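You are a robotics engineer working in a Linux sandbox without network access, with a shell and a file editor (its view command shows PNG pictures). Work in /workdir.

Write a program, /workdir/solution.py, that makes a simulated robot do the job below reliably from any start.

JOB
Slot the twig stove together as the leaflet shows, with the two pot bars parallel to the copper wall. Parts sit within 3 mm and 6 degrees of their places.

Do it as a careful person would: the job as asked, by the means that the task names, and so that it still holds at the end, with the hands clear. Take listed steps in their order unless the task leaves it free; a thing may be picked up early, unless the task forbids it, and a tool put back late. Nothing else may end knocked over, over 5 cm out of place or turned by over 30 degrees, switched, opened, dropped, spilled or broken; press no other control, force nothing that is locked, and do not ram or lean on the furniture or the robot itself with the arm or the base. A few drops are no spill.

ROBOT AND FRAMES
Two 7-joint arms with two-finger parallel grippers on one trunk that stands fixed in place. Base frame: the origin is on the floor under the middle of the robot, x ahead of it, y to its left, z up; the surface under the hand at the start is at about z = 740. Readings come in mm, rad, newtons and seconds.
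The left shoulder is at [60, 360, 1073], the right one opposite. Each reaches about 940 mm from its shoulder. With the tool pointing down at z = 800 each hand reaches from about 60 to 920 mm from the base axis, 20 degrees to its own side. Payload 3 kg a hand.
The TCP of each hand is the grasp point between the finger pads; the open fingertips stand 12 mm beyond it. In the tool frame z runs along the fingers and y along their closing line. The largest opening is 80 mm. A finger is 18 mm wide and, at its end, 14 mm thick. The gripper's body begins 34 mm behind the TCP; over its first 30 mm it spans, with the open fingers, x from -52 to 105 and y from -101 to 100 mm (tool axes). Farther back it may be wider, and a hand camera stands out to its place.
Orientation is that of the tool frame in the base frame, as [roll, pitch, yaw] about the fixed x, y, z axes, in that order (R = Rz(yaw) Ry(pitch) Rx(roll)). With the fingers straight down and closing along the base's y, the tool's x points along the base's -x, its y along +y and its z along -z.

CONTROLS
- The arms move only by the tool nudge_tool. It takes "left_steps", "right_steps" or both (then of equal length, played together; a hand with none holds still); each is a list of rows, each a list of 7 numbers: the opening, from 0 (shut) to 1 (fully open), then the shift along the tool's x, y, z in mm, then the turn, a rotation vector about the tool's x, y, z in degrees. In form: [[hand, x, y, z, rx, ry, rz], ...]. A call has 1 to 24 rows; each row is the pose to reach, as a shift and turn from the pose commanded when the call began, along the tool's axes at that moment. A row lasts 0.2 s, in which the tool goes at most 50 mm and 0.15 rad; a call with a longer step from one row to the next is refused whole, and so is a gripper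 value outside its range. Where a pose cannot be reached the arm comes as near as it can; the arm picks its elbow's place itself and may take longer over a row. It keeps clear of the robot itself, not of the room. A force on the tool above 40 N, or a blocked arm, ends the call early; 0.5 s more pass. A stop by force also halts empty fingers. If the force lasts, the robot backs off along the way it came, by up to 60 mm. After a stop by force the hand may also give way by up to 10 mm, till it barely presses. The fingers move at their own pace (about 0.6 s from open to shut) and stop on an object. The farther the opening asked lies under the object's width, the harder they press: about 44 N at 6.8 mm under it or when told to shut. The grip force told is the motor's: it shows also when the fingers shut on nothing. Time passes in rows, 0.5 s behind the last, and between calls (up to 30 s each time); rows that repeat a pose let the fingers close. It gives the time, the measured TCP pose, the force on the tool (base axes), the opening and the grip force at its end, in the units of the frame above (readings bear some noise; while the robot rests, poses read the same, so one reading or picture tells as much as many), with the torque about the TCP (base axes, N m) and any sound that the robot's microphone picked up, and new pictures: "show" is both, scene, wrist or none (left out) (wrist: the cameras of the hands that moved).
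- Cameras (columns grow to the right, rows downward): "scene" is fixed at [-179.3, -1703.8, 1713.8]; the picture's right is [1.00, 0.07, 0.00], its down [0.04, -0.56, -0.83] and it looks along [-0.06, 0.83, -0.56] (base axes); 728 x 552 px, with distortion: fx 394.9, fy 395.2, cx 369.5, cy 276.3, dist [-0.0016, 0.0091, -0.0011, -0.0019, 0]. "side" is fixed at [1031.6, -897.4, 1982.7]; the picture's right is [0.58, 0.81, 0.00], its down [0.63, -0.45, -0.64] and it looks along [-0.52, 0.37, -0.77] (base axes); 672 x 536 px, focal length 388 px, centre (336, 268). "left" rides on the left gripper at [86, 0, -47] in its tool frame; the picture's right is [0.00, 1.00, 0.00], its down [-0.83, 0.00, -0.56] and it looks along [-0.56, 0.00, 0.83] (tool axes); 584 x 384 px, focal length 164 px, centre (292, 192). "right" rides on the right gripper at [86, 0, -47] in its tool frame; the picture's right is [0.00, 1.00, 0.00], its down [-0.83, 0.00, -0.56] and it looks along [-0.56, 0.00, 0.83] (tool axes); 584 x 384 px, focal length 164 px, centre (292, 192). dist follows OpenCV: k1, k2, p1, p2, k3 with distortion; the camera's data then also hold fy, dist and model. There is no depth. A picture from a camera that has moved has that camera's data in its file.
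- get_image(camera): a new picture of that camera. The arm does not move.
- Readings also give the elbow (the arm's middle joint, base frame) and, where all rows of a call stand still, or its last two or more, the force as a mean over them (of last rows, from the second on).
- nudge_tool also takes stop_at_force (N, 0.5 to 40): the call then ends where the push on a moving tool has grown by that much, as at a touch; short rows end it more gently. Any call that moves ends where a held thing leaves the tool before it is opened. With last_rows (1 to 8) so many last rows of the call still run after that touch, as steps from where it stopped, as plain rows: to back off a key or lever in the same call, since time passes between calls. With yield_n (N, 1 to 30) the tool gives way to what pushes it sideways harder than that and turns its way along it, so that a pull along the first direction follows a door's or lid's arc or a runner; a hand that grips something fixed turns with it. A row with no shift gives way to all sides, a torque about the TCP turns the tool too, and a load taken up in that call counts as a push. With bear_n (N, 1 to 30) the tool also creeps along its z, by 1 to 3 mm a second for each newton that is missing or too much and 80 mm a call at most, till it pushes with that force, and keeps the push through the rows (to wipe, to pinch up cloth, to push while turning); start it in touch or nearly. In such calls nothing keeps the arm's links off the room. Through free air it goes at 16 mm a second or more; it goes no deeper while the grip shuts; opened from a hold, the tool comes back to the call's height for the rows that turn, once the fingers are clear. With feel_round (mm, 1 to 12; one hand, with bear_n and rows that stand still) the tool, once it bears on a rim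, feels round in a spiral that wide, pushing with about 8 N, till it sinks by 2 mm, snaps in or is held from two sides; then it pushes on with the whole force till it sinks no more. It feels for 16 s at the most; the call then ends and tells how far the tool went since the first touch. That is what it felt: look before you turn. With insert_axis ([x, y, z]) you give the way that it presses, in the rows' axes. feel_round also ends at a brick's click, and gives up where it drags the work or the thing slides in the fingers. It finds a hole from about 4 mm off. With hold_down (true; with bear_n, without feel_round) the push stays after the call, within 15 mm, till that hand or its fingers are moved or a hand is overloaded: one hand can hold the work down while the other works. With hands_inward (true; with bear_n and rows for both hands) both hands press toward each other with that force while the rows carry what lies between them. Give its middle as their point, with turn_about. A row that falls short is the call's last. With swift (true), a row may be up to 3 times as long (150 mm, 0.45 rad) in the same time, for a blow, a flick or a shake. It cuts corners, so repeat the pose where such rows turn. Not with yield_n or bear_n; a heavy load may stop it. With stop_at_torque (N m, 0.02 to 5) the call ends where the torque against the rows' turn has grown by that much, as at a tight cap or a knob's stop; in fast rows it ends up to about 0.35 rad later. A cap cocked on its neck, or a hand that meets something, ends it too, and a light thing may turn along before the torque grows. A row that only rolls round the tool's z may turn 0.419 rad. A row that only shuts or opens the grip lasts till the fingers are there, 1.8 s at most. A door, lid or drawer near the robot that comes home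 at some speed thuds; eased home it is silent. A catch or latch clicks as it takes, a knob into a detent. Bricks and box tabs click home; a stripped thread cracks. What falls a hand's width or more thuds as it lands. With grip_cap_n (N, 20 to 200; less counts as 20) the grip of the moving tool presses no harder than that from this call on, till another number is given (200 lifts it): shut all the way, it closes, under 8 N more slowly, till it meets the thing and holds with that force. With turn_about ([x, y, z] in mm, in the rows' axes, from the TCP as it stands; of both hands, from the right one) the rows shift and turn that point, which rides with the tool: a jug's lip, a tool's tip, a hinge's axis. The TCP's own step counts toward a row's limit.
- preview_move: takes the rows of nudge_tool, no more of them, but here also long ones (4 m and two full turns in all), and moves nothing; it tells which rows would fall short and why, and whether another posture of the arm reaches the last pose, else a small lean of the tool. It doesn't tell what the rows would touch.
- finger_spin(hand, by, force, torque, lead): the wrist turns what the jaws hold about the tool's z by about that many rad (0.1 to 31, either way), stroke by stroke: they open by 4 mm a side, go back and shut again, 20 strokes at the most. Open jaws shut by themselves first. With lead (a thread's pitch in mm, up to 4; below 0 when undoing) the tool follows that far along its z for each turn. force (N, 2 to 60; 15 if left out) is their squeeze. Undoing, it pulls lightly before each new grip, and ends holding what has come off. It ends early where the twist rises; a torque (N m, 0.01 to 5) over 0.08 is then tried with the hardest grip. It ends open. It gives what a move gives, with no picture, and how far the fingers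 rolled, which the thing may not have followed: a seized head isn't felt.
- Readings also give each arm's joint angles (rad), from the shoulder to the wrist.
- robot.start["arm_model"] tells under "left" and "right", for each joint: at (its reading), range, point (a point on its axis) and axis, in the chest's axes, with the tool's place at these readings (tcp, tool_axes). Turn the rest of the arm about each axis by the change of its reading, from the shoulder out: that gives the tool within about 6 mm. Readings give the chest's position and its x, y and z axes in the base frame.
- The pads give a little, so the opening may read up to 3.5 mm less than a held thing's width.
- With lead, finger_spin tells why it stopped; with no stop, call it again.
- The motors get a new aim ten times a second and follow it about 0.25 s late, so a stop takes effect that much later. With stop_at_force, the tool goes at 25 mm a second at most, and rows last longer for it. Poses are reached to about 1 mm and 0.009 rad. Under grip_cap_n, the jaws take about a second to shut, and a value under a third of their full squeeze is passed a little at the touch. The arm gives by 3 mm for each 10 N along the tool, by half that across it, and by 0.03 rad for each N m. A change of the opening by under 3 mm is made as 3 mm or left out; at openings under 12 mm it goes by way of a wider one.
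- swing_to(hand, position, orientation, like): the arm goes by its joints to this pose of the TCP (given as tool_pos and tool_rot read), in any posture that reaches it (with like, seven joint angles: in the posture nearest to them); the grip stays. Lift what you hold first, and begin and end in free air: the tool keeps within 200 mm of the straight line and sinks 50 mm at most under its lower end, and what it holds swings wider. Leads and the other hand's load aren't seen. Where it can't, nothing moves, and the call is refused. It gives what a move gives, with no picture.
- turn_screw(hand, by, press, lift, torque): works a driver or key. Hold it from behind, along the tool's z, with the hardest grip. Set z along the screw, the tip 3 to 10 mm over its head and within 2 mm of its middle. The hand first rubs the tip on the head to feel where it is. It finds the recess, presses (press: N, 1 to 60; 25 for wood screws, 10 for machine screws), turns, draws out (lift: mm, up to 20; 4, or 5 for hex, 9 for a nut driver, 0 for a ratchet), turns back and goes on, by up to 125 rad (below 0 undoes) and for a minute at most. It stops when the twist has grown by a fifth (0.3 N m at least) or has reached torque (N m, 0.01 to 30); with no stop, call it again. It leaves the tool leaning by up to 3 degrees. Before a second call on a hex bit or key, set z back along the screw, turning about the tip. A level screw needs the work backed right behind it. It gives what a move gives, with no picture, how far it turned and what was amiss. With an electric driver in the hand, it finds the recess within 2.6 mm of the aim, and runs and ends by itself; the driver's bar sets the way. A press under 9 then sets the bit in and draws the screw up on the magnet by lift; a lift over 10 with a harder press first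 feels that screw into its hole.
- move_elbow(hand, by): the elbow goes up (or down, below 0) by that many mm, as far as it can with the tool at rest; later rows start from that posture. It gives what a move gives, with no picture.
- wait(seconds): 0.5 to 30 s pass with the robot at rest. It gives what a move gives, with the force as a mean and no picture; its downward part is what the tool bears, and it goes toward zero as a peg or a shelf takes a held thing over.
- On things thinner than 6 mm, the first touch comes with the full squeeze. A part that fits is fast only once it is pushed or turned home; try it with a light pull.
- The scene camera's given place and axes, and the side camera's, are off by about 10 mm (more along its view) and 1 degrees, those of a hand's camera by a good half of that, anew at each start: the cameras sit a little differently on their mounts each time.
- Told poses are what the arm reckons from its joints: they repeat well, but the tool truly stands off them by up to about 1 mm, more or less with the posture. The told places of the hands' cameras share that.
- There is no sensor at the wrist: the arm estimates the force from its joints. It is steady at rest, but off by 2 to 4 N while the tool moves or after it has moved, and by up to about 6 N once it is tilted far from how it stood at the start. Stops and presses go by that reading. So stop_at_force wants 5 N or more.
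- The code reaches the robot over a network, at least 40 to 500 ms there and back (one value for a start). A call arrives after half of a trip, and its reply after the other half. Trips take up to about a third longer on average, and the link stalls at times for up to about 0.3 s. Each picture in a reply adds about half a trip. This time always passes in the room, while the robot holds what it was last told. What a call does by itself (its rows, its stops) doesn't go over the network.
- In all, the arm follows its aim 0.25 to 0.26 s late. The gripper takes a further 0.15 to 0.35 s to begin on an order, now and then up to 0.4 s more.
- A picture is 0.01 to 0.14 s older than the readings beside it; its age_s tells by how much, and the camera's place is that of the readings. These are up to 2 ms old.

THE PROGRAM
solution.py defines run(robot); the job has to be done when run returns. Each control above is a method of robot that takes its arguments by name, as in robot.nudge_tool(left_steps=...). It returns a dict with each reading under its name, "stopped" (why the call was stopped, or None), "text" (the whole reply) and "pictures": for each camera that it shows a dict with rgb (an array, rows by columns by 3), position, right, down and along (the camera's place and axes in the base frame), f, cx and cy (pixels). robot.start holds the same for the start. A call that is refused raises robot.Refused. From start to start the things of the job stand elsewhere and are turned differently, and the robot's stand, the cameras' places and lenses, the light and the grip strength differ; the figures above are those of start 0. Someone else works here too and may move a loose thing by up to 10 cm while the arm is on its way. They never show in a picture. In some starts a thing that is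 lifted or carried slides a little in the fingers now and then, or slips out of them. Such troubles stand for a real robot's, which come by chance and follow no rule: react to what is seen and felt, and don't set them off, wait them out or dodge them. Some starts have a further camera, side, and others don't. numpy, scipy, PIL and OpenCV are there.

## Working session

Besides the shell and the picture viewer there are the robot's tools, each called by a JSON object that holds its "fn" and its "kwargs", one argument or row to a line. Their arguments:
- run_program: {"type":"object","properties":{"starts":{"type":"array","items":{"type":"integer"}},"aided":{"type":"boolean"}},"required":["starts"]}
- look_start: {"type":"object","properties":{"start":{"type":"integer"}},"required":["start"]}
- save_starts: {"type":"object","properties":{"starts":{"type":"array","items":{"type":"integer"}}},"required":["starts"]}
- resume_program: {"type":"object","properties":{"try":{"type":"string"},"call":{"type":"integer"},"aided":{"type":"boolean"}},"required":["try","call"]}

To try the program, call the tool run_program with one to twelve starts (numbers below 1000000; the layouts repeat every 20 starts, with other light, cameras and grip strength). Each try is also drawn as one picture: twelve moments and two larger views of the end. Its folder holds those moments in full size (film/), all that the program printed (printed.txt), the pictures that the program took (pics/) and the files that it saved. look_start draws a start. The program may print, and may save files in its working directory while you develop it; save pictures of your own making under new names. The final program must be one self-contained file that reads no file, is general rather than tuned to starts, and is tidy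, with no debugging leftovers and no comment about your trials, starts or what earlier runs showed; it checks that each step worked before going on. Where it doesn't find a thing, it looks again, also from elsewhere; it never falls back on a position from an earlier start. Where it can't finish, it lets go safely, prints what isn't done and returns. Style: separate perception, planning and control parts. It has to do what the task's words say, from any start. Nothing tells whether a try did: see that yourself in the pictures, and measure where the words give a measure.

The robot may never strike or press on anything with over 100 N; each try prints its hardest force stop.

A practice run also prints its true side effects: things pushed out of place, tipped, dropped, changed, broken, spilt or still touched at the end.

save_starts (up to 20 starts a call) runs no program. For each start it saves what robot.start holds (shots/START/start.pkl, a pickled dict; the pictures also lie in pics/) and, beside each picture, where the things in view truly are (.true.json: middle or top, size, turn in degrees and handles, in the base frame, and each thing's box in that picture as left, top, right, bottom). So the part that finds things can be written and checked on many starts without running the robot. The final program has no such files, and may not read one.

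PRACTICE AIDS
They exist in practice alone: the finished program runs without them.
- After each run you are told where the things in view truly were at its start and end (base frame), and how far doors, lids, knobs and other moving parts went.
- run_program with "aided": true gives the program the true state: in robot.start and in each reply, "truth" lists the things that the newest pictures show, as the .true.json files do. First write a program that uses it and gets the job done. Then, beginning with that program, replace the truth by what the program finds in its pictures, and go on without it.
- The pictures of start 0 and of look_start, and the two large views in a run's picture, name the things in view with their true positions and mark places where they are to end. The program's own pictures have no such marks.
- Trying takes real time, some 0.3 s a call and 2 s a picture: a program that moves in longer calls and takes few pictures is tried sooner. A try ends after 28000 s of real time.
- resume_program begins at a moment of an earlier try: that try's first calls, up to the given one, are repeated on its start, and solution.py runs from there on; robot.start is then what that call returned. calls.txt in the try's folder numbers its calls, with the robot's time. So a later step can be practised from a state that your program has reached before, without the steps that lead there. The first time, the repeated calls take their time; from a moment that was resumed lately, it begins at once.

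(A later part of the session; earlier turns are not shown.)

```bash
cd /workdir && cat src/30_vision.py
```

```text
# =============================================================================
# Perception: fitting shapes to the edges in pictures
# =============================================================================

# How far a pose may be off, along and about its own axes.
CERTAIN = (1e-3,) * 6
AS_TOLD = (0.7, 0.7, 0.7, 0.12, 0.12, 0.12)
AS_MOUNTED = (6, 6, 6, 0.7, 0.7, 0.7)
LYING_FLAT = (3, 3, 0.2, 0.1, 0.1, 2)
IN_A_SLOT = (0.8, 0.8, 1, 1.5, 1.5, 1)
ANYHOW = (3, 3, 3, 5, 5, 5)

COARSE_TO_FINE = (6, 4, 2.5, 1.5)    # px, how far from the model an edge is sought
FINE = (3, 2, 1.5)
DIRECTIONS = 8


def sample(image, pixels):
    return cv2.remap(image, np.float32(pixels), None, cv2.INTER_CUBIC)


class Body:
    """Something with a pose that pictures may correct."""

    def __init__(self, place, doubt, shape=None):
        self.prior = self.pose = place
        self.doubt = np.array(doubt, float)
        self.shape = shape
        self.in_view = 0.0    # points of its outline that the last pictures should show; far ones count less
        self.support = 0.0    # the share of them that they do show

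    @property
    def solid(self):
        return self.shape.solid.at(self.pose)


class Trace(NamedTuple):
    """A shape's edge points as a view should show them."""
    points: np.ndarray
    pixels: np.ndarray
    normals: np.ndarray
    depths: np.ndarray
    outline: np.ndarray    # whether the point stands against something other than the shape itself

    def only(self, chosen):
        return Trace(*(values[chosen] for values in self))

    def crowding(self):
        """How far a parallel edge is where the picture blurs the two into one.  The outline wins."""
        a, b = cKDTree(self.pixels).query_pairs(7, output_type="ndarray").T
        a, b = np.r_[a, b], np.r_[b, a]
        alignment = np.sum(self.normals[a] * self.normals[b], axis=1, keepdims=True)
        across = (self.normals[a] + alignment * self.normals[b]) / 2
        apart = abs(np.sum((self.pixels[a] - self.pixels[b]) * across, axis=1))
        apart *= (apart < 3) & (abs(alignment[:, 0]) > 0.97)
        result = np.zeros(len(self.pixels))
        np.maximum.at(result, a, apart * np.where(self.outline[a], 0.3, np.where(self.outline[b], 10, 1)))
        return result


class View:
    """A hand camera's picture, with the pose that it was taken from."""

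    def __init__(self, picture, tool, opening, mount, hands):
        self.tool, self.mount, self.hands = Body(tool, AS_TOLD, finger_pads(opening)), mount, hands.grown(2.5)
        self.focal = picture["f"]
        self.centre = np.array([picture["cx"], picture["cy"]]) - 0.5
        self.image = cv2.GaussianBlur(np.float32(picture["rgb"]), (0, 0), 0.6)
        self.size = np.array(self.image.shape[1::-1])
        self.slopes = [cv2.Sobel(self.image, -1, *order, scale=1 / 8) for order in ((1, 0), (0, 1))]
        self.faintest = max(1.5, 3 * np.median(np.linalg.norm(self.slopes[0], axis=2)))
        self.unexplained = np.ones(self.image.shape[:2], np.float32)
        self.edge_maps = {}

    @property
    def camera(self):
        return self.tool.pose @ self.mount.pose

    def as_told(self, place):
        """A pose in the room, as this camera's arm would reckon it."""
        return self.tool.prior @ inverse(self.tool.pose) @ place

    def project(self, points):
        local = apply(inverse(self.camera), points)
        depths = np.maximum(local[..., 2], 1e-3)
        return local[..., :2] * (self.focal / depths)[..., None] + self.centre, depths

    def shows(self, points, solids):
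        pixels, depths = self.project(points)
        shown = (depths > 25) & np.all((pixels > 5) & (pixels < self.size - 6), axis=1)
        shown[shown] = ~solids.hide(self.camera[:3, 3], points[shown])
        return shown

    def trace(self, shape, place, scenery, stride=1):
        solid, eye = shape.solid.at(place), self.camera[:3, 3]
        in_the_way = scenery if shape is self.tool.shape else scenery + solid + self.hands
        shown = stride * np.flatnonzero(self.shows(apply(place, shape.points[::stride]), in_the_way))
        points, tangents = apply(place, shape.points[shown]), shape.tangents[shown] @ place[:3, :3].T
        pixels, depths = self.project(points)
        ways = self.project(points + tangents)[0] - pixels
        lengths = np.linalg.norm(ways, axis=1) + 1e-9
        aside = np.cross(points - eye, tangents)
        aside *= 0.5 / (np.linalg.norm(aside, axis=1, keepdims=True) + 1e-9)
        backed = [solid.hide(eye, eye + 5 * (points + s * aside - eye), 0.1) for s in SIGNS]
        trace = Trace(shape.points[shown], pixels, ways[:, ::-1] * (1, -1) / lengths[:, None], depths,
                      ~np.all(backed, axis=0))
        return trace.only(lengths * depths > 0.25 * self.focal)

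    def discount(self, known):
        """Marks the edges of the known things, which are no evidence of anything else."""
        trace = self.trace(known, pose(), Boxes())
        halves = 5 * trace.normals[:, ::-1] * (1, -1) * (self.focal / trace.depths)[:, None]
        strokes = np.int32(16 * np.stack([trace.pixels - halves, trace.pixels + halves], axis=1))
        self.unexplained = cv2.polylines(np.ones_like(self.unexplained), list(strokes), False, 0, 2, shift=4)
        self.edge_maps = {}

    def seek_edges(self, trace, radius):
        """The offset and strength of the best edge along each normal; strength 0 where there is none."""
        if not len(trace.pixels):
            return np.zeros((2, 0))
        steps = np.arange(-radius - 0.5, radius + 0.6, 0.5)
        grid = trace.pixels[:, None] + steps[:, None] * trace.normals[:, None]
        dx, dy = (sample(slope, grid) for slope in self.slopes)
        nx, ny = np.float32(trace.normals.T[:, :, None, None])
        across, along = np.linalg.norm(dx * nx + dy * ny, axis=2), np.linalg.norm(dy * nx - dx * ny, axis=2)
        before, here, after = across[:, :-2], across[:, 1:-1], across[:, 2:]
        peaks = (here >= before) & (here > after) & (here > np.maximum(self.faintest, 1.5 * along[:, 1:-1]))
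        merit = peaks * np.sqrt(here) * np.exp(-(steps[1:-1] / radius) ** 2)
        best = np.arange(len(merit)), merit.argmax(1)
        bend = np.minimum(before[best] - 2 * here[best] + after[best], -1e-6)
        return steps[best[1] + 1] + 0.25 * (before[best] - after[best]) / bend, here[best] * peaks[best]

    def edge_map(self, slack):
        """For each direction and pixel, how much more than by chance an edge lies within the slack."""
        if slack not in self.edge_maps:
            channel = np.hypot(*self.slopes).argmax(2)[..., None]
            dx, dy = (np.take_along_axis(slope, channel, 2)[..., 0] / self.faintest for slope in self.slopes)
            edges = cv2.Canny(np.int16(100 * dx), np.int16(100 * dy), 100, 200, L2gradient=True) * self.unexplained > 0
            maps = []
            for angle in np.arange(DIRECTIONS) * np.pi / DIRECTIONS:
                facing = abs(dx * np.cos(angle) + dy * np.sin(angle)) > 0.92 * np.hypot(dx, dy)
                away = cv2.distanceTransform(np.uint8(~(edges & facing)), cv2.DIST_L2, 3)
                near = np.exp(-np.minimum(away / slack, 5) ** 2)
                maps.append(near - cv2.blur(near, (8 * slack + 9,) * 2) / 2)
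            self.edge_maps[slack] = np.pad(np.array(maps)[:, 1:-1, 1:-1], ((0, 0), (1, 1), (1, 1)))
        return self.edge_maps[slack]

    def rate_shifts(self, shape, place, scenery, shifts, step):
        """How well the shape's outline meets the picture's edges at each shift: a sum and its count."""
        trace = self.trace(shape, place, scenery, len(shape.points) // 300 + 1)
        trace = trace.only(trace.outline | (step < 2))
        if not len(trace.points):
            return 0, 0
        slack = int(np.clip(np.ceil(0.7 * step * self.focal / trace.depths.mean()), 1, 8))
        facing = np.rint(np.arctan2(*trace.normals.T[::-1]) / np.pi * DIRECTIONS).astype(int) % DIRECTIONS
        x, y, z = (np.float32(apply(inverse(self.camera) @ place, trace.points).T[:, None])
                   + np.float32((shifts @ self.camera[:3, :3]).T[..., None]))
        zoom = np.float32(self.focal) / np.maximum(z, 1)
        columns, rows = (np.clip(values * zoom + float(middle + 0.5), 0, int(size - 1)).astype(int)
                         for values, middle, size in zip((x, y), self.centre, self.size))
        return self.edge_map(slack)[facing, rows, columns].sum(1), len(facing)


class Match:
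    """A body's edge points, each paired with the edge that a view shows near it."""

    def __init__(self, view, body, scenery, radius):
        self.view, self.body, self.radius = view, body, radius
        trace = view.trace(body.shape, body.pose, scenery)
        offsets, strengths = view.seek_edges(trace, radius)
        found = (strengths > 0) & (trace.outline | (radius <= FINE[0]))
        columns, rows = np.rint(trace.pixels).astype(int).T
        telling = trace.outline * view.unexplained[rows, columns] * np.minimum(1, view.focal / trace.depths)
        self.in_view, self.confirmed = telling.sum(), telling @ (found & (abs(offsets) < 1))
        self.trace = trace.only(found)
        self.targets = self.trace.pixels + offsets[found, None] * self.trace.normals
        self.variances = (0.2 + (view.faintest / strengths[found]) ** 2 + trace.crowding()[found] ** 2
                          + (0.4 * view.focal / self.trace.depths) ** 2)

    def linearised(self):
        """Residuals, their weights, and their slopes by the poses of body, tool and mount."""
        view, camera, normals = self.view, self.view.camera, self.trace.normals
        points = apply(self.body.pose, self.trace.points)
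        pixels, depths = view.project(points)
        residuals = np.sum((pixels - self.targets) * normals, axis=1)
        pulls = np.c_[view.focal * normals, np.sum((view.centre - pixels) * normals, axis=1)]
        pulls = pulls / depths[:, None] @ camera[:3, :3].T
        slopes = [sign * part @ frame[:3, :3]
                  for sign, frame in ((1, self.body.pose), (-1, view.tool.pose), (-1, camera))
                  for part in (pulls, np.radians(np.cross(points - frame[:3, 3], pulls)))]
        weights = 1 / (self.variances + (3 * residuals / self.radius) ** 2)
        return residuals, weights, np.hstack(slopes)


def adjust(views, bodies, scenery, radii, cameras=True):
    """Corrects the bodies and the cameras' poses, each within its doubt, till the edges agree."""
    unknowns = list(dict.fromkeys(bodies + [body for view in views if cameras for body in (view.tool, view.mount)]))
    columns = {body: np.arange(6) + 6 * k for k, body in enumerate(unknowns)}
    stiffness = np.concatenate([body.doubt for body in unknowns]) ** -2.0
    for radius in radii:
        matches = [Match(view, view.tool, Boxes(), min(radius, 2.5)) for view in views if cameras]
        for body in bodies:
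            others = sum((other.solid for other in bodies if other is not body), scenery)
            matches += [Match(view, body, others, radius) for view in views]
        for _ in range(3):
            normal = np.diag(stiffness)
            pull = stiffness * np.concatenate([as_six(inverse(body.prior) @ body.pose) for body in unknowns])
            for match in matches:
                residuals, weights, slopes = match.linearised()
                own = np.concatenate([columns[body] for body in (match.body, match.view.tool, match.view.mount)
                                      if body in columns])
                slopes = slopes[:, :len(own)]
                np.add.at(normal, np.ix_(own, own), slopes.T * weights @ slopes)
                np.add.at(pull, own, slopes.T @ (weights * residuals))
            for body, step in zip(unknowns, np.linalg.solve(normal, -pull).reshape(-1, 6)):
                body.pose = body.pose @ as_pose(step)
    for body in bodies:
        body.in_view = sum(match.in_view for match in matches if match.body is body)
        body.support = sum(match.confirmed for match in matches if match.body is body) / (body.in_view + 6)


def fit(views, shape, place, doubt, scenery, radii=COARSE_TO_FINE):
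    body = Body(place, doubt, shape)
    adjust(views, [body], scenery, radii, cameras=False)
    return body


def scan(views, shape, places, scenery, shifts, step):
    """Each of the poses at the shift that suits it best, with its merit."""
    for place in places:
        sums, counts = zip(*(view.rate_shifts(shape, place, scenery, shifts, step) for view in views))
        if sum(counts):
            merits = sum(sums) / (sum(counts) + 30)
            yield merits.max(), shifted(place, shifts[merits.argmax()])


def best_first(rated):
    return [item for _, item in sorted(rated, key=lambda pair: -pair[0])]


def lattice(half, step, u=X, v=Y, levels=(0,)):
    """Points that cover a rectangle of the given half sides, at each of some levels over its plane."""
    counts = np.ceil(np.broadcast_to(half, 2) / step - 0.5)
    ticks = [step * np.arange(-count, count + 1) for count in counts]
    return np.array(list(itertools.product(*ticks, levels))) @ np.array([u, v, np.cross(u, v)])
```

```bash
cd /workdir && cat src/40_scene.py
```

```text
# =============================================================================
# Perception: where the things are
# =============================================================================

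# Shares of a shape's outline that the pictures show.
MISSING, CONVINCING, BEYOND_DOUBT = 0.38, 0.5, 0.75
WELL_IN_VIEW = 45    # outline points
NOTCHES_SEEN = 10.0
NEARBY, WHOLE_BOARD = 150, np.add(BOARD_HALF, 40)    # half sides of the areas that are searched
LANDING_LEVELS = (-BOARD_THICKNESS, 0, 7, 14)    # over the board: the table, the board, the pan and the holders


def spot_mount(view):
    """Corrects a camera's place on its hand by where it sees the open fingers."""
    shifts = lattice(15, 1.5, *view.camera[:3, :2].T, levels=range(-24, 25, 2))
    sums, _ = view.rate_shifts(view.tool.shape, view.tool.pose, Boxes(), shifts, 1.5)
    view.mount.pose = shifted(view.mount.pose, -shifts[sums.argmax()] @ view.tool.pose[:3, :3])


def spot_board(views, cell=6):
    """The board's rough pose, from its wood colour on the grey table; None if it is not in sight."""
    pattern = np.pad(np.ones([int(2 * half / cell) for half in BOARD_HALF], np.float32), 7)
    cells = np.moveaxis(np.mgrid[-480:480:cell, -840:840:cell, :1][..., 0], 0, -1)
    warmths = [np.clip((v.image[..., 0] - v.image[..., 2]) / (v.image.sum(2) + 30), 0, 1) for v in views]
    best, found = 0.35, None
    for yaw in range(-40, 41, 2):
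        plane = pose((680, 0, TABLE_HEIGHT + BOARD_THICKNESS), Z * yaw)
        from_above = np.max([sample(warmth, view.project(apply(plane, cells))[0])
                             for view, warmth in zip(views, warmths)], axis=0)
        _, merit, _, (j, i) = cv2.minMaxLoc(cv2.matchTemplate(from_above, pattern, cv2.TM_CCOEFF_NORMED))
        if merit > best:
            best, found = merit, plane @ pose(cells[i, j] + cell * (np.r_[pattern.shape, 1] - 1) / 2)
    return found


def notch_evidence(views, frame, scenery):
    """Above 0 where the collar's notches are seen where this pose has them; below 0 if on the other sides."""
    evidence = 0.0
    for view, quarter, s in itertools.product(views, range(4), SIGNS):
        y, z = s * NOTCH_OFFSET, COLLAR_TOP - 2.5
        spots = apply(frame @ pose(vector=Z * 90 * quarter),
                      [(41.25, y - 8, z), (41.25, y + 8, z), (41.25, y, z), (41.25, y, z + 11)])
        sight = unit(view.camera[:3, 3] - spots[2]) @ frame[:3, :3] @ turn(Z * 90 * quarter)
        if view.shows(spots, scenery + view.hands).all() and abs(sight[0]) > max(0.25, abs(sight[1]) * 0.7):
            pixels, depths = view.project(spots)
            left, right, notch, behind = sample(view.image, pixels[None])[0]
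            open_there = np.linalg.norm(notch - (left + right) / 2) - np.linalg.norm(notch - behind)
            evidence += (-1) ** quarter * open_there / view.faintest * min(1, view.focal / depths[2]) ** 2
    return evidence


def redness(views, wall, scenery):
    """How much redder than green a wall's face is."""
    spots = apply(wall, list(itertools.product((-38, 38), (-1.5, 1.5), (30, 45, 58))))
    colours = np.concatenate([sample(view.image, view.project(spots)[0][None])[0][view.shows(spots, scenery)]
                              for view in views] + [np.zeros((1, 3))])
    return np.median((colours[:, 0] - colours[:, 1]) / (colours.sum(1) + 30))


def sightings(views, shape, ways, around, half, scenery, levels=(0,)):
    """Seeks a shape all over an area, in the given ways of lying.  Gives the likeliest few, fitted."""
    step, tile = 6, 102
    shifts, rated, tried = lattice(tile / 2, step, levels=levels), [], []
    for middle in apply(around, lattice(half, tile)):
        nearest = best_first((view.shows(middle + lattice(tile / 2, 20) + 20 * Z, scenery + view.hands).mean()
                              / np.linalg.norm(view.camera[:3, 3] - middle), view) for view in views)[:2]
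        places = [shifted(lying, middle) for way in ways for lying in shape.headings(way, step)]
        rated += scan(nearest, shape, places, Boxes(), shifts, step)
    for place in best_first(rated)[:200]:
        if (len(tried) < 8 and all(shape.mismatch(place, other) > 12 for other in tried)
                and shape.solid.at(place).gap(scenery) > -8):
            tried.append(place)
            body = fit(views, shape, place, ANYHOW, scenery, (8, 6) + COARSE_TO_FINE)
            if body.solid.gap(scenery) > -3:
                yield body


def sightings_at_seat(views, seat, pan, scenery):
    """A part that is home in its seat, or has stuck on its way there."""
    yield fit(views, seat.shape, pan @ seat.pose, IN_A_SLOT, scenery)
    shifts = lattice(16, 2, levels=np.arange(0, seat.depth + 6, 2))
    for _, place in scan(views, seat.shape, [pan @ seat.pose], scenery, shifts, 2):
        yield fit(views, seat.shape, place, ANYHOW, scenery)


def most_convincing(bodies):
    """The body that the pictures bear out best; None if they bear out none."""
    best = None
    for body in bodies:
        if body.support > BEYOND_DOUBT:
            return body
        if body.support > (best.support if best else CONVINCING):
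            best = body
    return best


@dataclass(eq=False)
class Part:
    shape: Shape
    pose: np.ndarray    # where it was last seen or let go


def parts_in_holders(board):
    return [Part(kinds[0], board @ place) for kinds, place in HOLDERS]


class Scene:
    """What the hand cameras have found out about the board, the stove and the loose parts."""

    def __init__(self):
        self.mounts = {side: Body(CAMERA_MOUNT, AS_MOUNTED) for side in SIDES}
        self.board = self.pan = None
        self.loose = []
        self.filled = []

    @property
    def stove(self):
        shape = Shape("stove", 4)
        shape.include(PAN, pose())
        for seat in self.filled:
            shape.include(seat.shape, seat.pose)
        return shape

    def open_among(self, seats):
        return [seat for seat in seats if seat not in self.filled]

    def parts_for(self, seat):
        return [part for part in self.loose if part.shape is seat.shape]

    def loose_solids(self, without=None):
        return sum((part.shape.solid.at(part.pose) for part in self.loose if part is not without), Boxes())

    def solids(self, without=None):
        return BOARD.solid.at(self.board) + self.stove.solid.at(self.pan) + self.loose_solids(without)

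    def on_board(self, place):
        return pose((*place[:2, 3], self.board[2, 3]), Z * heading(place[:3, 0]))

    def survey(self, views):
        """Finds the whole kit and calibrates the cameras on it.  Tells whether that worked."""
        headings = [self.board @ pose(vector=Z * yaw) for yaw in range(-4, 5)]
        rough = best_first(scan(views, BOARD, headings, Boxes(), lattice(24, 3), 6))[0]
        board = Body(rough, (5, 5, 0.5, 0.05, 0.05, 1), BOARD)
        self.loose = parts_in_holders(board.pose)
        adjust(views, [board], self.loose_solids(), COARSE_TO_FINE)
        bodies = [board]
        for shape, tilts in ((PAN, [0]), (FRAME, [0]), (BASKET, [0, 14])):
            scenery, ways = sum((body.solid for body in bodies), self.loose_solids()), shape.lying([UPRIGHT], tilts)
            found = most_convincing(sightings(views, shape, ways, board.pose, WHOLE_BOARD, scenery))
            if board.support < CONVINCING or not found:
                return False
            bodies.append(Body(shape.nearest_alike(found.pose, board.pose), ANYHOW, shape))
        adjust(views, bodies, self.loose_solids(), (8,) + COARSE_TO_FINE)
        if any(distance(view.tool.pose, view.tool.prior)[0] > 2.5 for view in views):
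            return False
        self.mounts = {side: Body(mount.pose, CERTAIN) for side, mount in self.mounts.items()}
        self.board = board.pose
        self.pan = self.on_board(bodies[1].pose)
        self.loose = [Part(body.shape, body.pose) for body in bodies[2:]] + parts_in_holders(board.pose)
        self.turn_by_notches(views, self.loose[0])
        walls = [part for part in self.loose if part.shape in WALLS]
        max(walls, key=lambda wall: redness(views, wall.pose, self.solids())).shape = COPPER_WALL
        return True

    def turn_by_notches(self, views, part):
        if part.shape is FRAME and notch_evidence(views, part.pose, self.solids(part)) < -NOTCHES_SEEN:
            part.pose = part.pose @ pose(vector=90 * Z)

    def take_bearings(self, views):
        """Corrects the views' poses by the board and the stove.  Tells whether the stove is where it was."""
        stove = Body(self.pan, LYING_FLAT, self.stove)
        adjust(views, [Body(self.board, CERTAIN, BOARD), stove], self.loose_solids(), COARSE_TO_FINE[1:])
        if stove.support > CONVINCING and stove.in_view > WELL_IN_VIEW:
            self.pan = self.on_board(stove.pose)
        return stove.support > MISSING or stove.in_view <= WELL_IN_VIEW

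    def find_stove(self, views):
        stove = self.stove
        found = most_convincing(sightings(views, stove, [pose()], self.pan, NEARBY, BOARD.solid.at(self.board)))
        if found:
            self.pan = self.on_board(stove.nearest_alike(found.pose, self.pan))

    def single_out(self, views, part):
        """Discounts the edges of all else in the views, and gives all else as solids."""
        rest = Shape("all else")
        rest.include(BOARD, self.board)
        rest.include(self.stove, self.pan)
        for other in self.loose:
            if other is not part:
                rest.include(other.shape, other.pose)
        for view in views:
            view.discount(rest)
        return rest.solid

    def accept(self, views, part, body):
        if body:
            part.pose = body.pose
            self.turn_by_notches(views, part)
        return bool(body)

    def examine(self, views, part):
        doubt = ANYHOW if part.shape in (BASKET, FRAME) else IN_A_SLOT
        return fit(views, part.shape, part.pose, doubt, self.single_out(views, part))

    def confirm(self, views, part):
        """Measures a part where it is expected.  Tells whether it is there."""
        return self.accept(views, part, most_convincing([self.examine(views, part)]))

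    def find(self, views, part, seats, around, half):
        """Seeks a part in the seats, in the holders, lying flat and aslant.  Tells whether it was found."""
        shape, scenery, area = part.shape, self.single_out(views, part), (self.on_board(around), half)
        return self.accept(views, part, most_convincing(itertools.chain(
            *(sightings_at_seat(views, seat, self.pan, scenery) for seat in seats),
            (fit(views, shape, self.board @ place, IN_A_SLOT, scenery) for kinds, place in HOLDERS if shape in kinds),
            *(sightings(views, shape, shape.lying([rest]), *area, scenery, LANDING_LEVELS) for rest in shape.rests),
            *(sightings(views, shape, shape.lying(shape.rests, [tilt]), *area, scenery) for tilt in (18, 45)))))

    def count_if_seated(self, part, seats):
        """Counts a part to the stove if it was seen in one of the seats.  Tells whether it was."""
        middle = pose(part.shape.middle)
        for seat in seats:
            place = self.pan @ seat.pose
            off, turned = distance(part.shape.nearest_alike(part.pose, place) @ middle, place @ middle)
            if off < 2.5 and (turned < 4 or part.shape is BASKET and part.pose[2, 2] > 0.997):
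                self.loose.remove(part)
                self.filled.append(seat)
                return True
        return False

    def dislodged(self, views, seats):
        """A part that has plainly left one of these seats again, and now counts as loose; else None."""
        for seat in seats:
            part = Part(seat.shape, self.pan @ seat.pose)
            self.filled.remove(seat)
            body = self.examine(views, part)
            if body.support < MISSING and body.in_view > WELL_IN_VIEW:
                self.loose.append(part)
                return part
            self.filled.append(seat)
        return None

    def measure_held(self, views, part, tool, knocked):
        """Measures a part that may have slid down between the fingers, or turned there if it was knocked."""
        scenery, closing, in_hand = self.solids(part), tool[:3, 1], inverse(tool) @ part.pose
        down = square_to(-Z, closing)
        rated = []
        for penalty, middle, spread, turning in ((0, 0, 1, 0), (0.01, 12, (10, 1), 0),
                                                 (0.04 if knocked else 0.15, 6, (16, 5), 16)):
            places = [tool @ pose(vector=Y * angle) @ in_hand for angle in range(-turning, turning + 1)]
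            shifts = middle * down + lattice(spread, 1, down, np.cross(down, closing))
            rated += [(merit - penalty, (penalty, place))
                      for merit, place in scan(views, part.shape, places, scenery, shifts, 1)]
        moved, place = best_first(rated)[0]
        across = abs(closing @ place[:3, :3])
        doubt = np.r_[0.7 - 0.4 * across, 0.3 + 0.4 * across] * (2 if moved or knocked else 1)
        part.pose = fit(views, part.shape, place if moved else part.pose, doubt, scenery, (2, 1.5)).pose
```

```bash
cd /workdir && cat src/50_plan.py src/60_control.py
```

```text
# =============================================================================
# Planning: what the arms can reach, and the ways between poses
# =============================================================================

POINTING_DOWN = np.diag([-1.0, 1.0, -1.0])
UPPER_ARM, FOREARM, FOREARM_KINK = 326.6, 392.8, 12.1
WRIST_BACK, WRIST_ASIDE = 207.0, 88.0    # from the TCP to the wrist's middle
FULL_STRETCH = 716.0
ROLL_MIDDLE = {"left": -45, "right": 45}
ROLL_RANGE = 150
HEADROOM = 22.0
FREE_PACE, CARRY_PACE = 40.0, 25.0    # mm a row


class Posture:
    """How an arm stands, elbow up, with its tool at a pose."""

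    def __init__(self, side, tool):
        self.tool, axis = tool, tool[:3, 2]
        self.flange = tool[:3, 3] - WRIST_BACK * axis
        outward = square_to(self.flange - SHOULDERS[side], axis)
        self.wrist = self.flange - WRIST_ASIDE * outward
        line = self.wrist - SHOULDERS[side]
        self.stretch = np.linalg.norm(line)
        ahead, up = unit(line), square_to(Z, unit(line))
        dip = np.arccos(min(1, (self.stretch ** 2 + FOREARM ** 2 - UPPER_ARM ** 2) / (2 * self.stretch * FOREARM)))
        self.elbow = self.wrist - FOREARM * (np.cos(dip) * ahead - np.sin(dip) * up)
        forearm = turn(np.cross(up, ahead) * FOREARM_KINK) @ unit(self.wrist - self.elbow)
        self.bend = np.linalg.norm(swing(forearm, axis)) * np.sign(forearm @ outward)
        zero = unit(square_to(forearm, axis) + outward)
        self.roll = wrap(np.degrees(np.arctan2(-zero @ tool[:3, 1], -zero @ tool[:3, 0])) - ROLL_MIDDLE[side])
        self.inward = -heading(line) * OUTWARD[side]
        self.lean = swing(-Z, axis)
        about = heading(line) + ROLL_MIDDLE[side] + self.roll
        self.yaw = about + wrap(heading(turn(-self.lean) @ -tool[:3, 0]) - about)

    @property
    def strain(self):
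        """A cost that grows toward the arm's limits; infinite beyond them."""
        if not (270 < self.stretch < FULL_STRETCH and abs(self.roll) < ROLL_RANGE and 5 < self.bend < 150):
            return np.inf
        excess = np.array([self.stretch - 670, 400 - self.stretch, abs(self.roll) - 110, 30 - self.bend, self.inward - 35])
        return np.maximum(excess, 0) @ (0.8, 0.1, 0.4, 1.5, 2)

    def solid(self, opening):
        middle = (self.elbow + self.wrist) / 2
        return (hand_solid(opening).at(self.tool) + Boxes.beam(2 * self.wrist - self.flange, self.flange, 50)
                + Boxes.beam(middle, self.wrist, 65) + Boxes.beam(self.elbow, middle, 90))


def pointing(place, yaw, pitch=0):
    """A tool pose: fingers down, camera looking toward the heading, pitched up toward it."""
    return compose(place, turn(Z * yaw) @ turn(-Y * pitch) @ POINTING_DOWN)


def drawn_in(side, tool):
    """The pose, moved toward the shoulder as far as is needed to bring it into reach."""
    back = unit((SHOULDERS[side] - tool[:3, 3]) * (1, 1, 0))
    return shifted(tool, 1.1 * back * max(0, Posture(side, tool).stretch - FULL_STRETCH + 1))


def leg(side, a, b, pace):
    """Poses from a to b, a row apart, turning the way round that the wrist allows."""
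    first, last = Posture(side, a), Posture(side, b)
    yaw, lean = last.yaw - first.yaw, last.lean - first.lean
    if distance(a, b)[1] < 20:
        yaw = wrap(yaw)
    rows = int(max(distance(a, b)[0] / pace, np.hypot(yaw, np.linalg.norm(lean)) / 7)) + 1
    return [compose(a[:3, 3] + share * (b[:3, 3] - a[:3, 3]),
                    turn(first.lean + share * lean) @ turn(Z * (first.yaw + share * yaw)) @ POINTING_DOWN)
            for share in np.arange(1, rows + 1) / rows]


def route(side, start, goal, load, ceiling):
    """Up, across above everything, and down.  The load is what the hand carries, in the tool's frame, or None.

    An empty hand points straight down while it turns far, since turning it aslant swings the elbow out.
    """
    moving, pace = hand_solid(FULL_OPENING) + (load or Boxes()), CARRY_PACE if load else FREE_PACE

    def raised(tool):
        return drawn_in(side, shifted(tool, Z * max(0, ceiling - moving.at(tool).lowest())))

    first, last = Posture(side, raised(start)), Posture(side, raised(goal))
    stops = [first.tool, last.tool]
    if not load and abs(first.roll - last.roll) > 30:
        third = (last.tool[:3, 3] - first.tool[:3, 3]) / 3
        stops[1:1] = pointing(first.tool[:3, 3] + third, first.yaw), pointing(last.tool[:3, 3] - third, last.yaw)
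    across = [raised(tool) for a, b in zip(stops, stops[1:]) for tool in leg(side, a, b, pace)]
    rise, fall = leg(side, start, stops[0], pace), leg(side, across[-1], goal, pace)
    return rise + rise[-1:] + across + across[-1:] + fall


def passes(side, path, other_arm):
    return all(Posture(side, tool).solid(None).gap(other_arm) > 25 for tool in path)


# =============================================================================
# Planning: grips, and places to look from
# =============================================================================

@dataclass(eq=False)
class Grip:
    pose: np.ndarray    # the tool's, in the part's frame
    width: float
    cost: float

    def opening(self, play):
        return min(FULL_OPENING, self.width + 2 * play)


def grips_at(place, width, tilts, yaw=0, cost=0, rise=0):
    """Grips from above, tilted about the closing line.  Rise keeps a tilted finger's corner as high."""
    return [Grip(pointing(place + Z * rise * abs(tilt) / 90, yaw, tilt), width, cost + abs(tilt)) for tilt in tilts]


TILTS = range(-40, 41, 10)
WALL_GRIPS = grips_at((0, 0, WALL_HEIGHT - 9), 2, TILTS)
GRIPS = {
    PAN: [grip for s in SIGNS for grip in grips_at((-PITCH, s * PITCH, 28), 22.4, (0, 15, 30), rise=9)],
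    BASKET: grips_at((0, 0, 24), 72, TILTS),
    POST: grips_at((0, 0, 88), 16, range(-60, 61, 10)) + grips_at((-8, 0, 82), 16, range(30, 71, 10), cost=60),
    VENTED_WALL: WALL_GRIPS,
    COPPER_WALL: WALL_GRIPS,
    FRAME: [grip for yaw in (0, 90) for s in SIGNS
            for grip in grips_at(turn(Z * yaw) @ (0, s * 41.25, 17.5), 2.5, TILTS, yaw, rise=9)],
    BAR: [grip for x in (0, -20, 20) for grip in grips_at((x, 0, 26.5), 4, TILTS, cost=abs(x), rise=6)],
}
PICK_PLAY, RELEASE_PLAY = 9.0, 5.0    # between an open finger and the part
LOOK_HEIGHT = 45.0     # of the open hand over its grip, and
HOVER_HEIGHT = 22.0    # of a carried part over its seat's mouth, when they are measured


@dataclass(eq=False)
class Transfer:
    """How one hand takes a part to its seat."""
    side: str
    part: Part
    seat: Seat
    grip: Grip
    source: np.ndarray    # the part's pose, of those that look alike
    target: np.ndarray    # its pose when seated, in the pan's frame
    lean: np.ndarray      # how the fingers tip it in its slot, where it stands too far away otherwise

    @property
    def grasp(self):
        return leaning(self.source, self.lean) @ self.grip.pose


class Planner:
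    def __init__(self, scene):
        self.scene = scene

    def obstacles(self, without=None):
        return self.scene.solids(without) + SURROUNDINGS.at(self.scene.board)

    def route(self, side, start, goal, carried=None):
        load = carried and carried.part.shape.solid.at(inverse(carried.grip.pose))
        return route(side, start, goal, load, self.scene.solids(carried and carried.part).highest() + HEADROOM)

    def rest_pose(self, side, back=0):
        """Over the near side of the board's own end, out of the other arm's way."""
        return pointing((520 - back, self.scene.board[1, 3] + 400 * OUTWARD[side], 1020 + back), 0)

    def resting_arm(self, side):
        return Posture(side, self.rest_pose(side)).solid(None).grown(25)

    def hover_pose(self, transfer):
        seated = self.scene.pan @ transfer.target @ transfer.grip.pose
        return shifted(seated, Z * (transfer.seat.depth + HOVER_HEIGHT))

    def survey_poses(self, side, lap):
        """Looks at the hand's own half of the board, turned and tilted enough to calibrate its camera."""
        if self.scene.board is None:
            return [pointing((480 + 60 * lap, 180 * OUTWARD[side], 1150), 0, 10)]
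        looks = ((-60, 190, 230, -30, 25), (-30, 190, 190, -100, 0), (-30, 230, 190, 45, 0), (-90, 180, 230, -60, -12))
        return [drawn_in(side, self.scene.board @ pointing((x - 40 * lap, OUTWARD[side] * y, z + 30 * lap),
                                                           OUTWARD[side] * (yaw - 15 * lap), pitch))
                for x, y, z, yaw, pitch in looks]

    @staticmethod
    def best_hold(side, shape, place, grip, lift, play, obstacles):
        """The cheapest of a part's alike poses for this grip, and its cost."""
        rated = []
        for alike in (place @ turned for turned in shape.alike):
            tool = alike @ grip.pose
            if tool[2, 2] < 0.1:
                low, high = Posture(side, tool), Posture(side, shifted(tool, Z * lift))
                rated.append((max(low.strain, high.strain) + 0.03 * abs(low.yaw), alike, low))
        best = np.inf, None
        for cost, alike, posture in sorted(rated, key=lambda item: item[0]):
            if cost >= best[0]:
                break
            body_gap = posture.solid(None).gap(obstacles, 15)
            finger_gap = fingers(grip.opening(play)).at(posture.tool).gap(obstacles, 4)
            if body_gap > 2 and finger_gap > -1:
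                best = min(best, (cost + 15 - body_gap + 3 * (4 - finger_gap), alike), key=lambda item: item[0])
        return best

    def transfers(self, seat, parts, pan, tip):
        """The ways to bring one of the parts to the seat, each with its merit."""
        for side in SIDES:
            around = {part: self.obstacles(part) + self.resting_arm(OTHER[side]) for part in parts}
            for grip in GRIPS[seat.shape]:
                placing, target = self.best_hold(side, seat.shape, pan @ seat.pose, grip, seat.depth + HEADROOM,
                                                 RELEASE_PLAY, around[parts[0]])
                for part in parts if placing < np.inf else ():
                    lean = tip * part.pose[:3, 0] * np.sign((part.pose[:3, 3] - SHOULDERS[side]) @ part.pose[:3, 1])
                    picking, source = self.best_hold(side, part.shape, leaning(part.pose, lean), grip, 50,
                                                     PICK_PLAY, around[part])
                    crossing = max(0, (pan[1, 3] - part.pose[1, 3]) * OUTWARD[side])
                    if picking < np.inf:
                        yield (-(grip.cost + picking + placing + 0.15 * crossing),
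                               Transfer(side, part, seat, grip, leaning(source, -lean), inverse(pan) @ target, lean))

    def transfer(self, seat, parts, pan):
        """The easiest way to bring one of the parts to the seat; None if no hand can."""
        for tip in (0, 3, 5, 7) if seat.shape in WALLS else (0,):
            for best in best_first(self.transfers(seat, parts, pan, tip)):
                return best
        return None

    def next_transfer(self, seats):
        """The transfer to the first of the seats that a hand can fill; None if there is none."""
        transfers = (self.transfer(seat, self.scene.parts_for(seat), self.scene.pan) for seat in seats)
        return next(filter(None, transfers), None)

    def shortfall(self, seats):
        """How much nearer the stove has to stand for the hands to reach all these seats."""
        for nearer in range(0, 46, 5):
            pan = shifted(self.scene.pan, -X * nearer)
            if all(self.transfer(seat, self.scene.parts_for(seat), pan) for seat in seats if seat.pose[0, 3] > 0):
                return nearer
        return 0

    def stove_grips(self, nearer):
        """The ways to draw the pan nearer, best first: the hand, the grip and the tool's pose."""
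        obstacles, rated = self.obstacles(), []
        for side, grip in itertools.product(SIDES, GRIPS[PAN]):
            cost, pan = self.best_hold(side, PAN, self.scene.pan, grip, 50, RELEASE_PLAY,
                                       obstacles + self.scene.loose_solids().at(pose(X * nearer)))
            if cost < np.inf:
                rated.append((-cost - grip.cost, (side, grip, pan @ grip.pose)))
        return best_first(rated)

    def viewpoint(self, transfer):
        """Where the open hand looks at a part before it grips: over it, and a little beside a thin plate."""
        over = shifted(transfer.grasp, Z * LOOK_HEIGHT)
        inward = over[:3, 1] * np.sign((SHOULDERS[transfer.side] - over[:3, 3]) @ over[:3, 1])
        for aside in (25, -25) if transfer.part.shape in (*WALLS, BAR) else ():
            posture = Posture(transfer.side, shifted(over, aside * inward))
            if posture.strain < np.inf and posture.solid(FULL_OPENING).gap(self.obstacles()) > 10:
                return posture.tool
        return over

    def lookouts(self, side, point, across, near, least):
        """Poses from which a hand's camera sees a point, best first: close by and looking along across."""
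        obstacles = self.obstacles() + self.resting_arm(OTHER[side])
        bearing, rated = heading(point - SHOULDERS[side]), []
        height = max(point[2] + 90, self.scene.board[2, 3] + 195)
        for yaw, away, higher in itertools.product(bearing + np.arange(-75, 76, 15), range(least, 391, 30), (0, 60)):
            way = turn(Z * yaw) @ X
            tool = pointing((*(point - away * way)[:2], height + higher), yaw, 15) @ pose(-CAMERA_MOUNT[:3, 3])
            posture = Posture(side, tool)
            if posture.strain < np.inf and posture.solid(FULL_OPENING).gap(obstacles) > 20:
                rated.append((-away - 2 * higher - 150 * (1 - abs(way @ across)) - 3 * posture.strain
                              - 0.1 * distance(tool, near)[0], tool))
        return best_first(rated)

    def lookout(self, transfer, here, working_arm):
        """Where the free hand sees the part over its seat from the side, without being in the way; or None."""
        side, free, hover = transfer.side, OTHER[transfer.side], self.hover_pose(transfer)
        work = self.route(side, transfer.grasp, hover, transfer)
        work += leg(side, hover, shifted(hover, -Z * (transfer.seat.depth + HOVER_HEIGHT)), 30)
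        middle = apply(hover @ inverse(transfer.grip.pose), transfer.part.shape.points.mean(0))
        return next((tool for tool in self.lookouts(free, middle, hover[:3, 1], here, 210)
                     if passes(side, work[::-1], Posture(free, tool).solid(FULL_OPENING))
                     and passes(free, self.route(free, here, tool), working_arm)), None)

    def round_tour(self, side, point):
        """Poses from which a hand's camera sees a point from three sides."""
        bearing = heading(point - SHOULDERS[side])
        return [tool for yaw in (-60, 0, 60)
                for tool in self.lookouts(side, point, turn(Z * (bearing + yaw)) @ X, pose(point), 90)[:1]]


# =============================================================================
# Control
# =============================================================================

ROWS_PER_CALL = 23


class Setback(Exception):
    """A step did not go as planned; it may be tried again."""


class Arms:
    """Moves the arms along poses in the base frame, and keeps the last readings."""

    def __init__(self, robot):
        self.robot = robot
        self.readings = robot.start
        self.openings = dict.fromkeys(SIDES, FULL_OPENING)
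        self.pressing = {}    # the commanded pose of a hand that something holds back

    def tool(self, side):
        rotation = Rotation.from_euler("xyz", self.readings[f"{side}_tool_rot"]).as_matrix()
        return compose(self.readings[f"{side}_tool_pos"], rotation)

    def width(self, side):
        return self.readings[f"{side}_width"]

    def holds(self, side, width):
        return self.openings[side] < width and max(0.6, width - 3.5) < self.width(side) < width + 2.5

    def solid(self, side):
        return Posture(side, self.tool(side)).solid(self.width(side))

    def picture(self, side):
        return self.robot.get_image(camera=side)["pictures"][side]

    def call(self, control, **arguments):
        try:
            self.readings = control(**arguments)
        except self.robot.Refused as refusal:
            raise Setback(f"a move was refused ({refusal})") from refusal

    def send(self, paths, **options):
        """One call with a row for each pose.  Tells whether it ended at the touch that was asked for."""
        steps = {}
        for side, path in paths.items():
            origin = inverse(self.pressing.pop(side, self.tool(side)))
            steps[f"{side}_steps"] = [[self.openings[side] / FULL_OPENING, *as_six(origin @ tool).tolist()]
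                                      for tool in path]
        self.call(self.robot.nudge_tool, **steps, **options)
        stopped = self.readings["stopped"]
        if stopped and "as was asked" not in stopped:
            raise Setback(stopped)
        return bool(stopped)

    def follow(self, paths):
        """Moves one hand, or both together, through free air."""
        rows = max(map(len, paths.values()))
        for first in range(0, rows, ROWS_PER_CALL):
            numbers = [*range(first, min(rows, first + ROWS_PER_CALL))]
            piece = {side: [path[min(k, len(path) - 1)] for k in numbers + numbers[-1:]] for side, path in paths.items()}
            self.send(piece)
            for side, path in piece.items():
                if np.any(np.greater(distance(self.tool(side), path[-1]), (9, 1.5))):
                    raise Setback(f"the {side} arm fell short of its aim")

    def step_to(self, side, goal):
        self.follow({side: leg(side, self.tool(side), goal, 15)})

    def feel_to(self, side, goal, force):
        """Moves slowly and stops at a touch.  Tells whether there was one."""
        touched = self.send({side: leg(side, self.tool(side), goal, 10)}, stop_at_force=force)
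        if not touched and distance(self.tool(side), goal)[0] > 1.8:
            self.pressing[side] = goal
        return touched

    def set_opening(self, side, opening):
        self.openings[side] = float(opening)
        self.send({side: [self.tool(side)] * 3})

    def raise_elbow(self, side):
        """Brings an elbow that has drifted sideways back up, so that the arm keeps to its own room."""
        for _ in range(3):
            if np.linalg.norm(self.readings[f"{side}_elbow"] - Posture(side, self.tool(side)).elbow) > 45:
                self.call(self.robot.move_elbow, hand=side, by=80)
```

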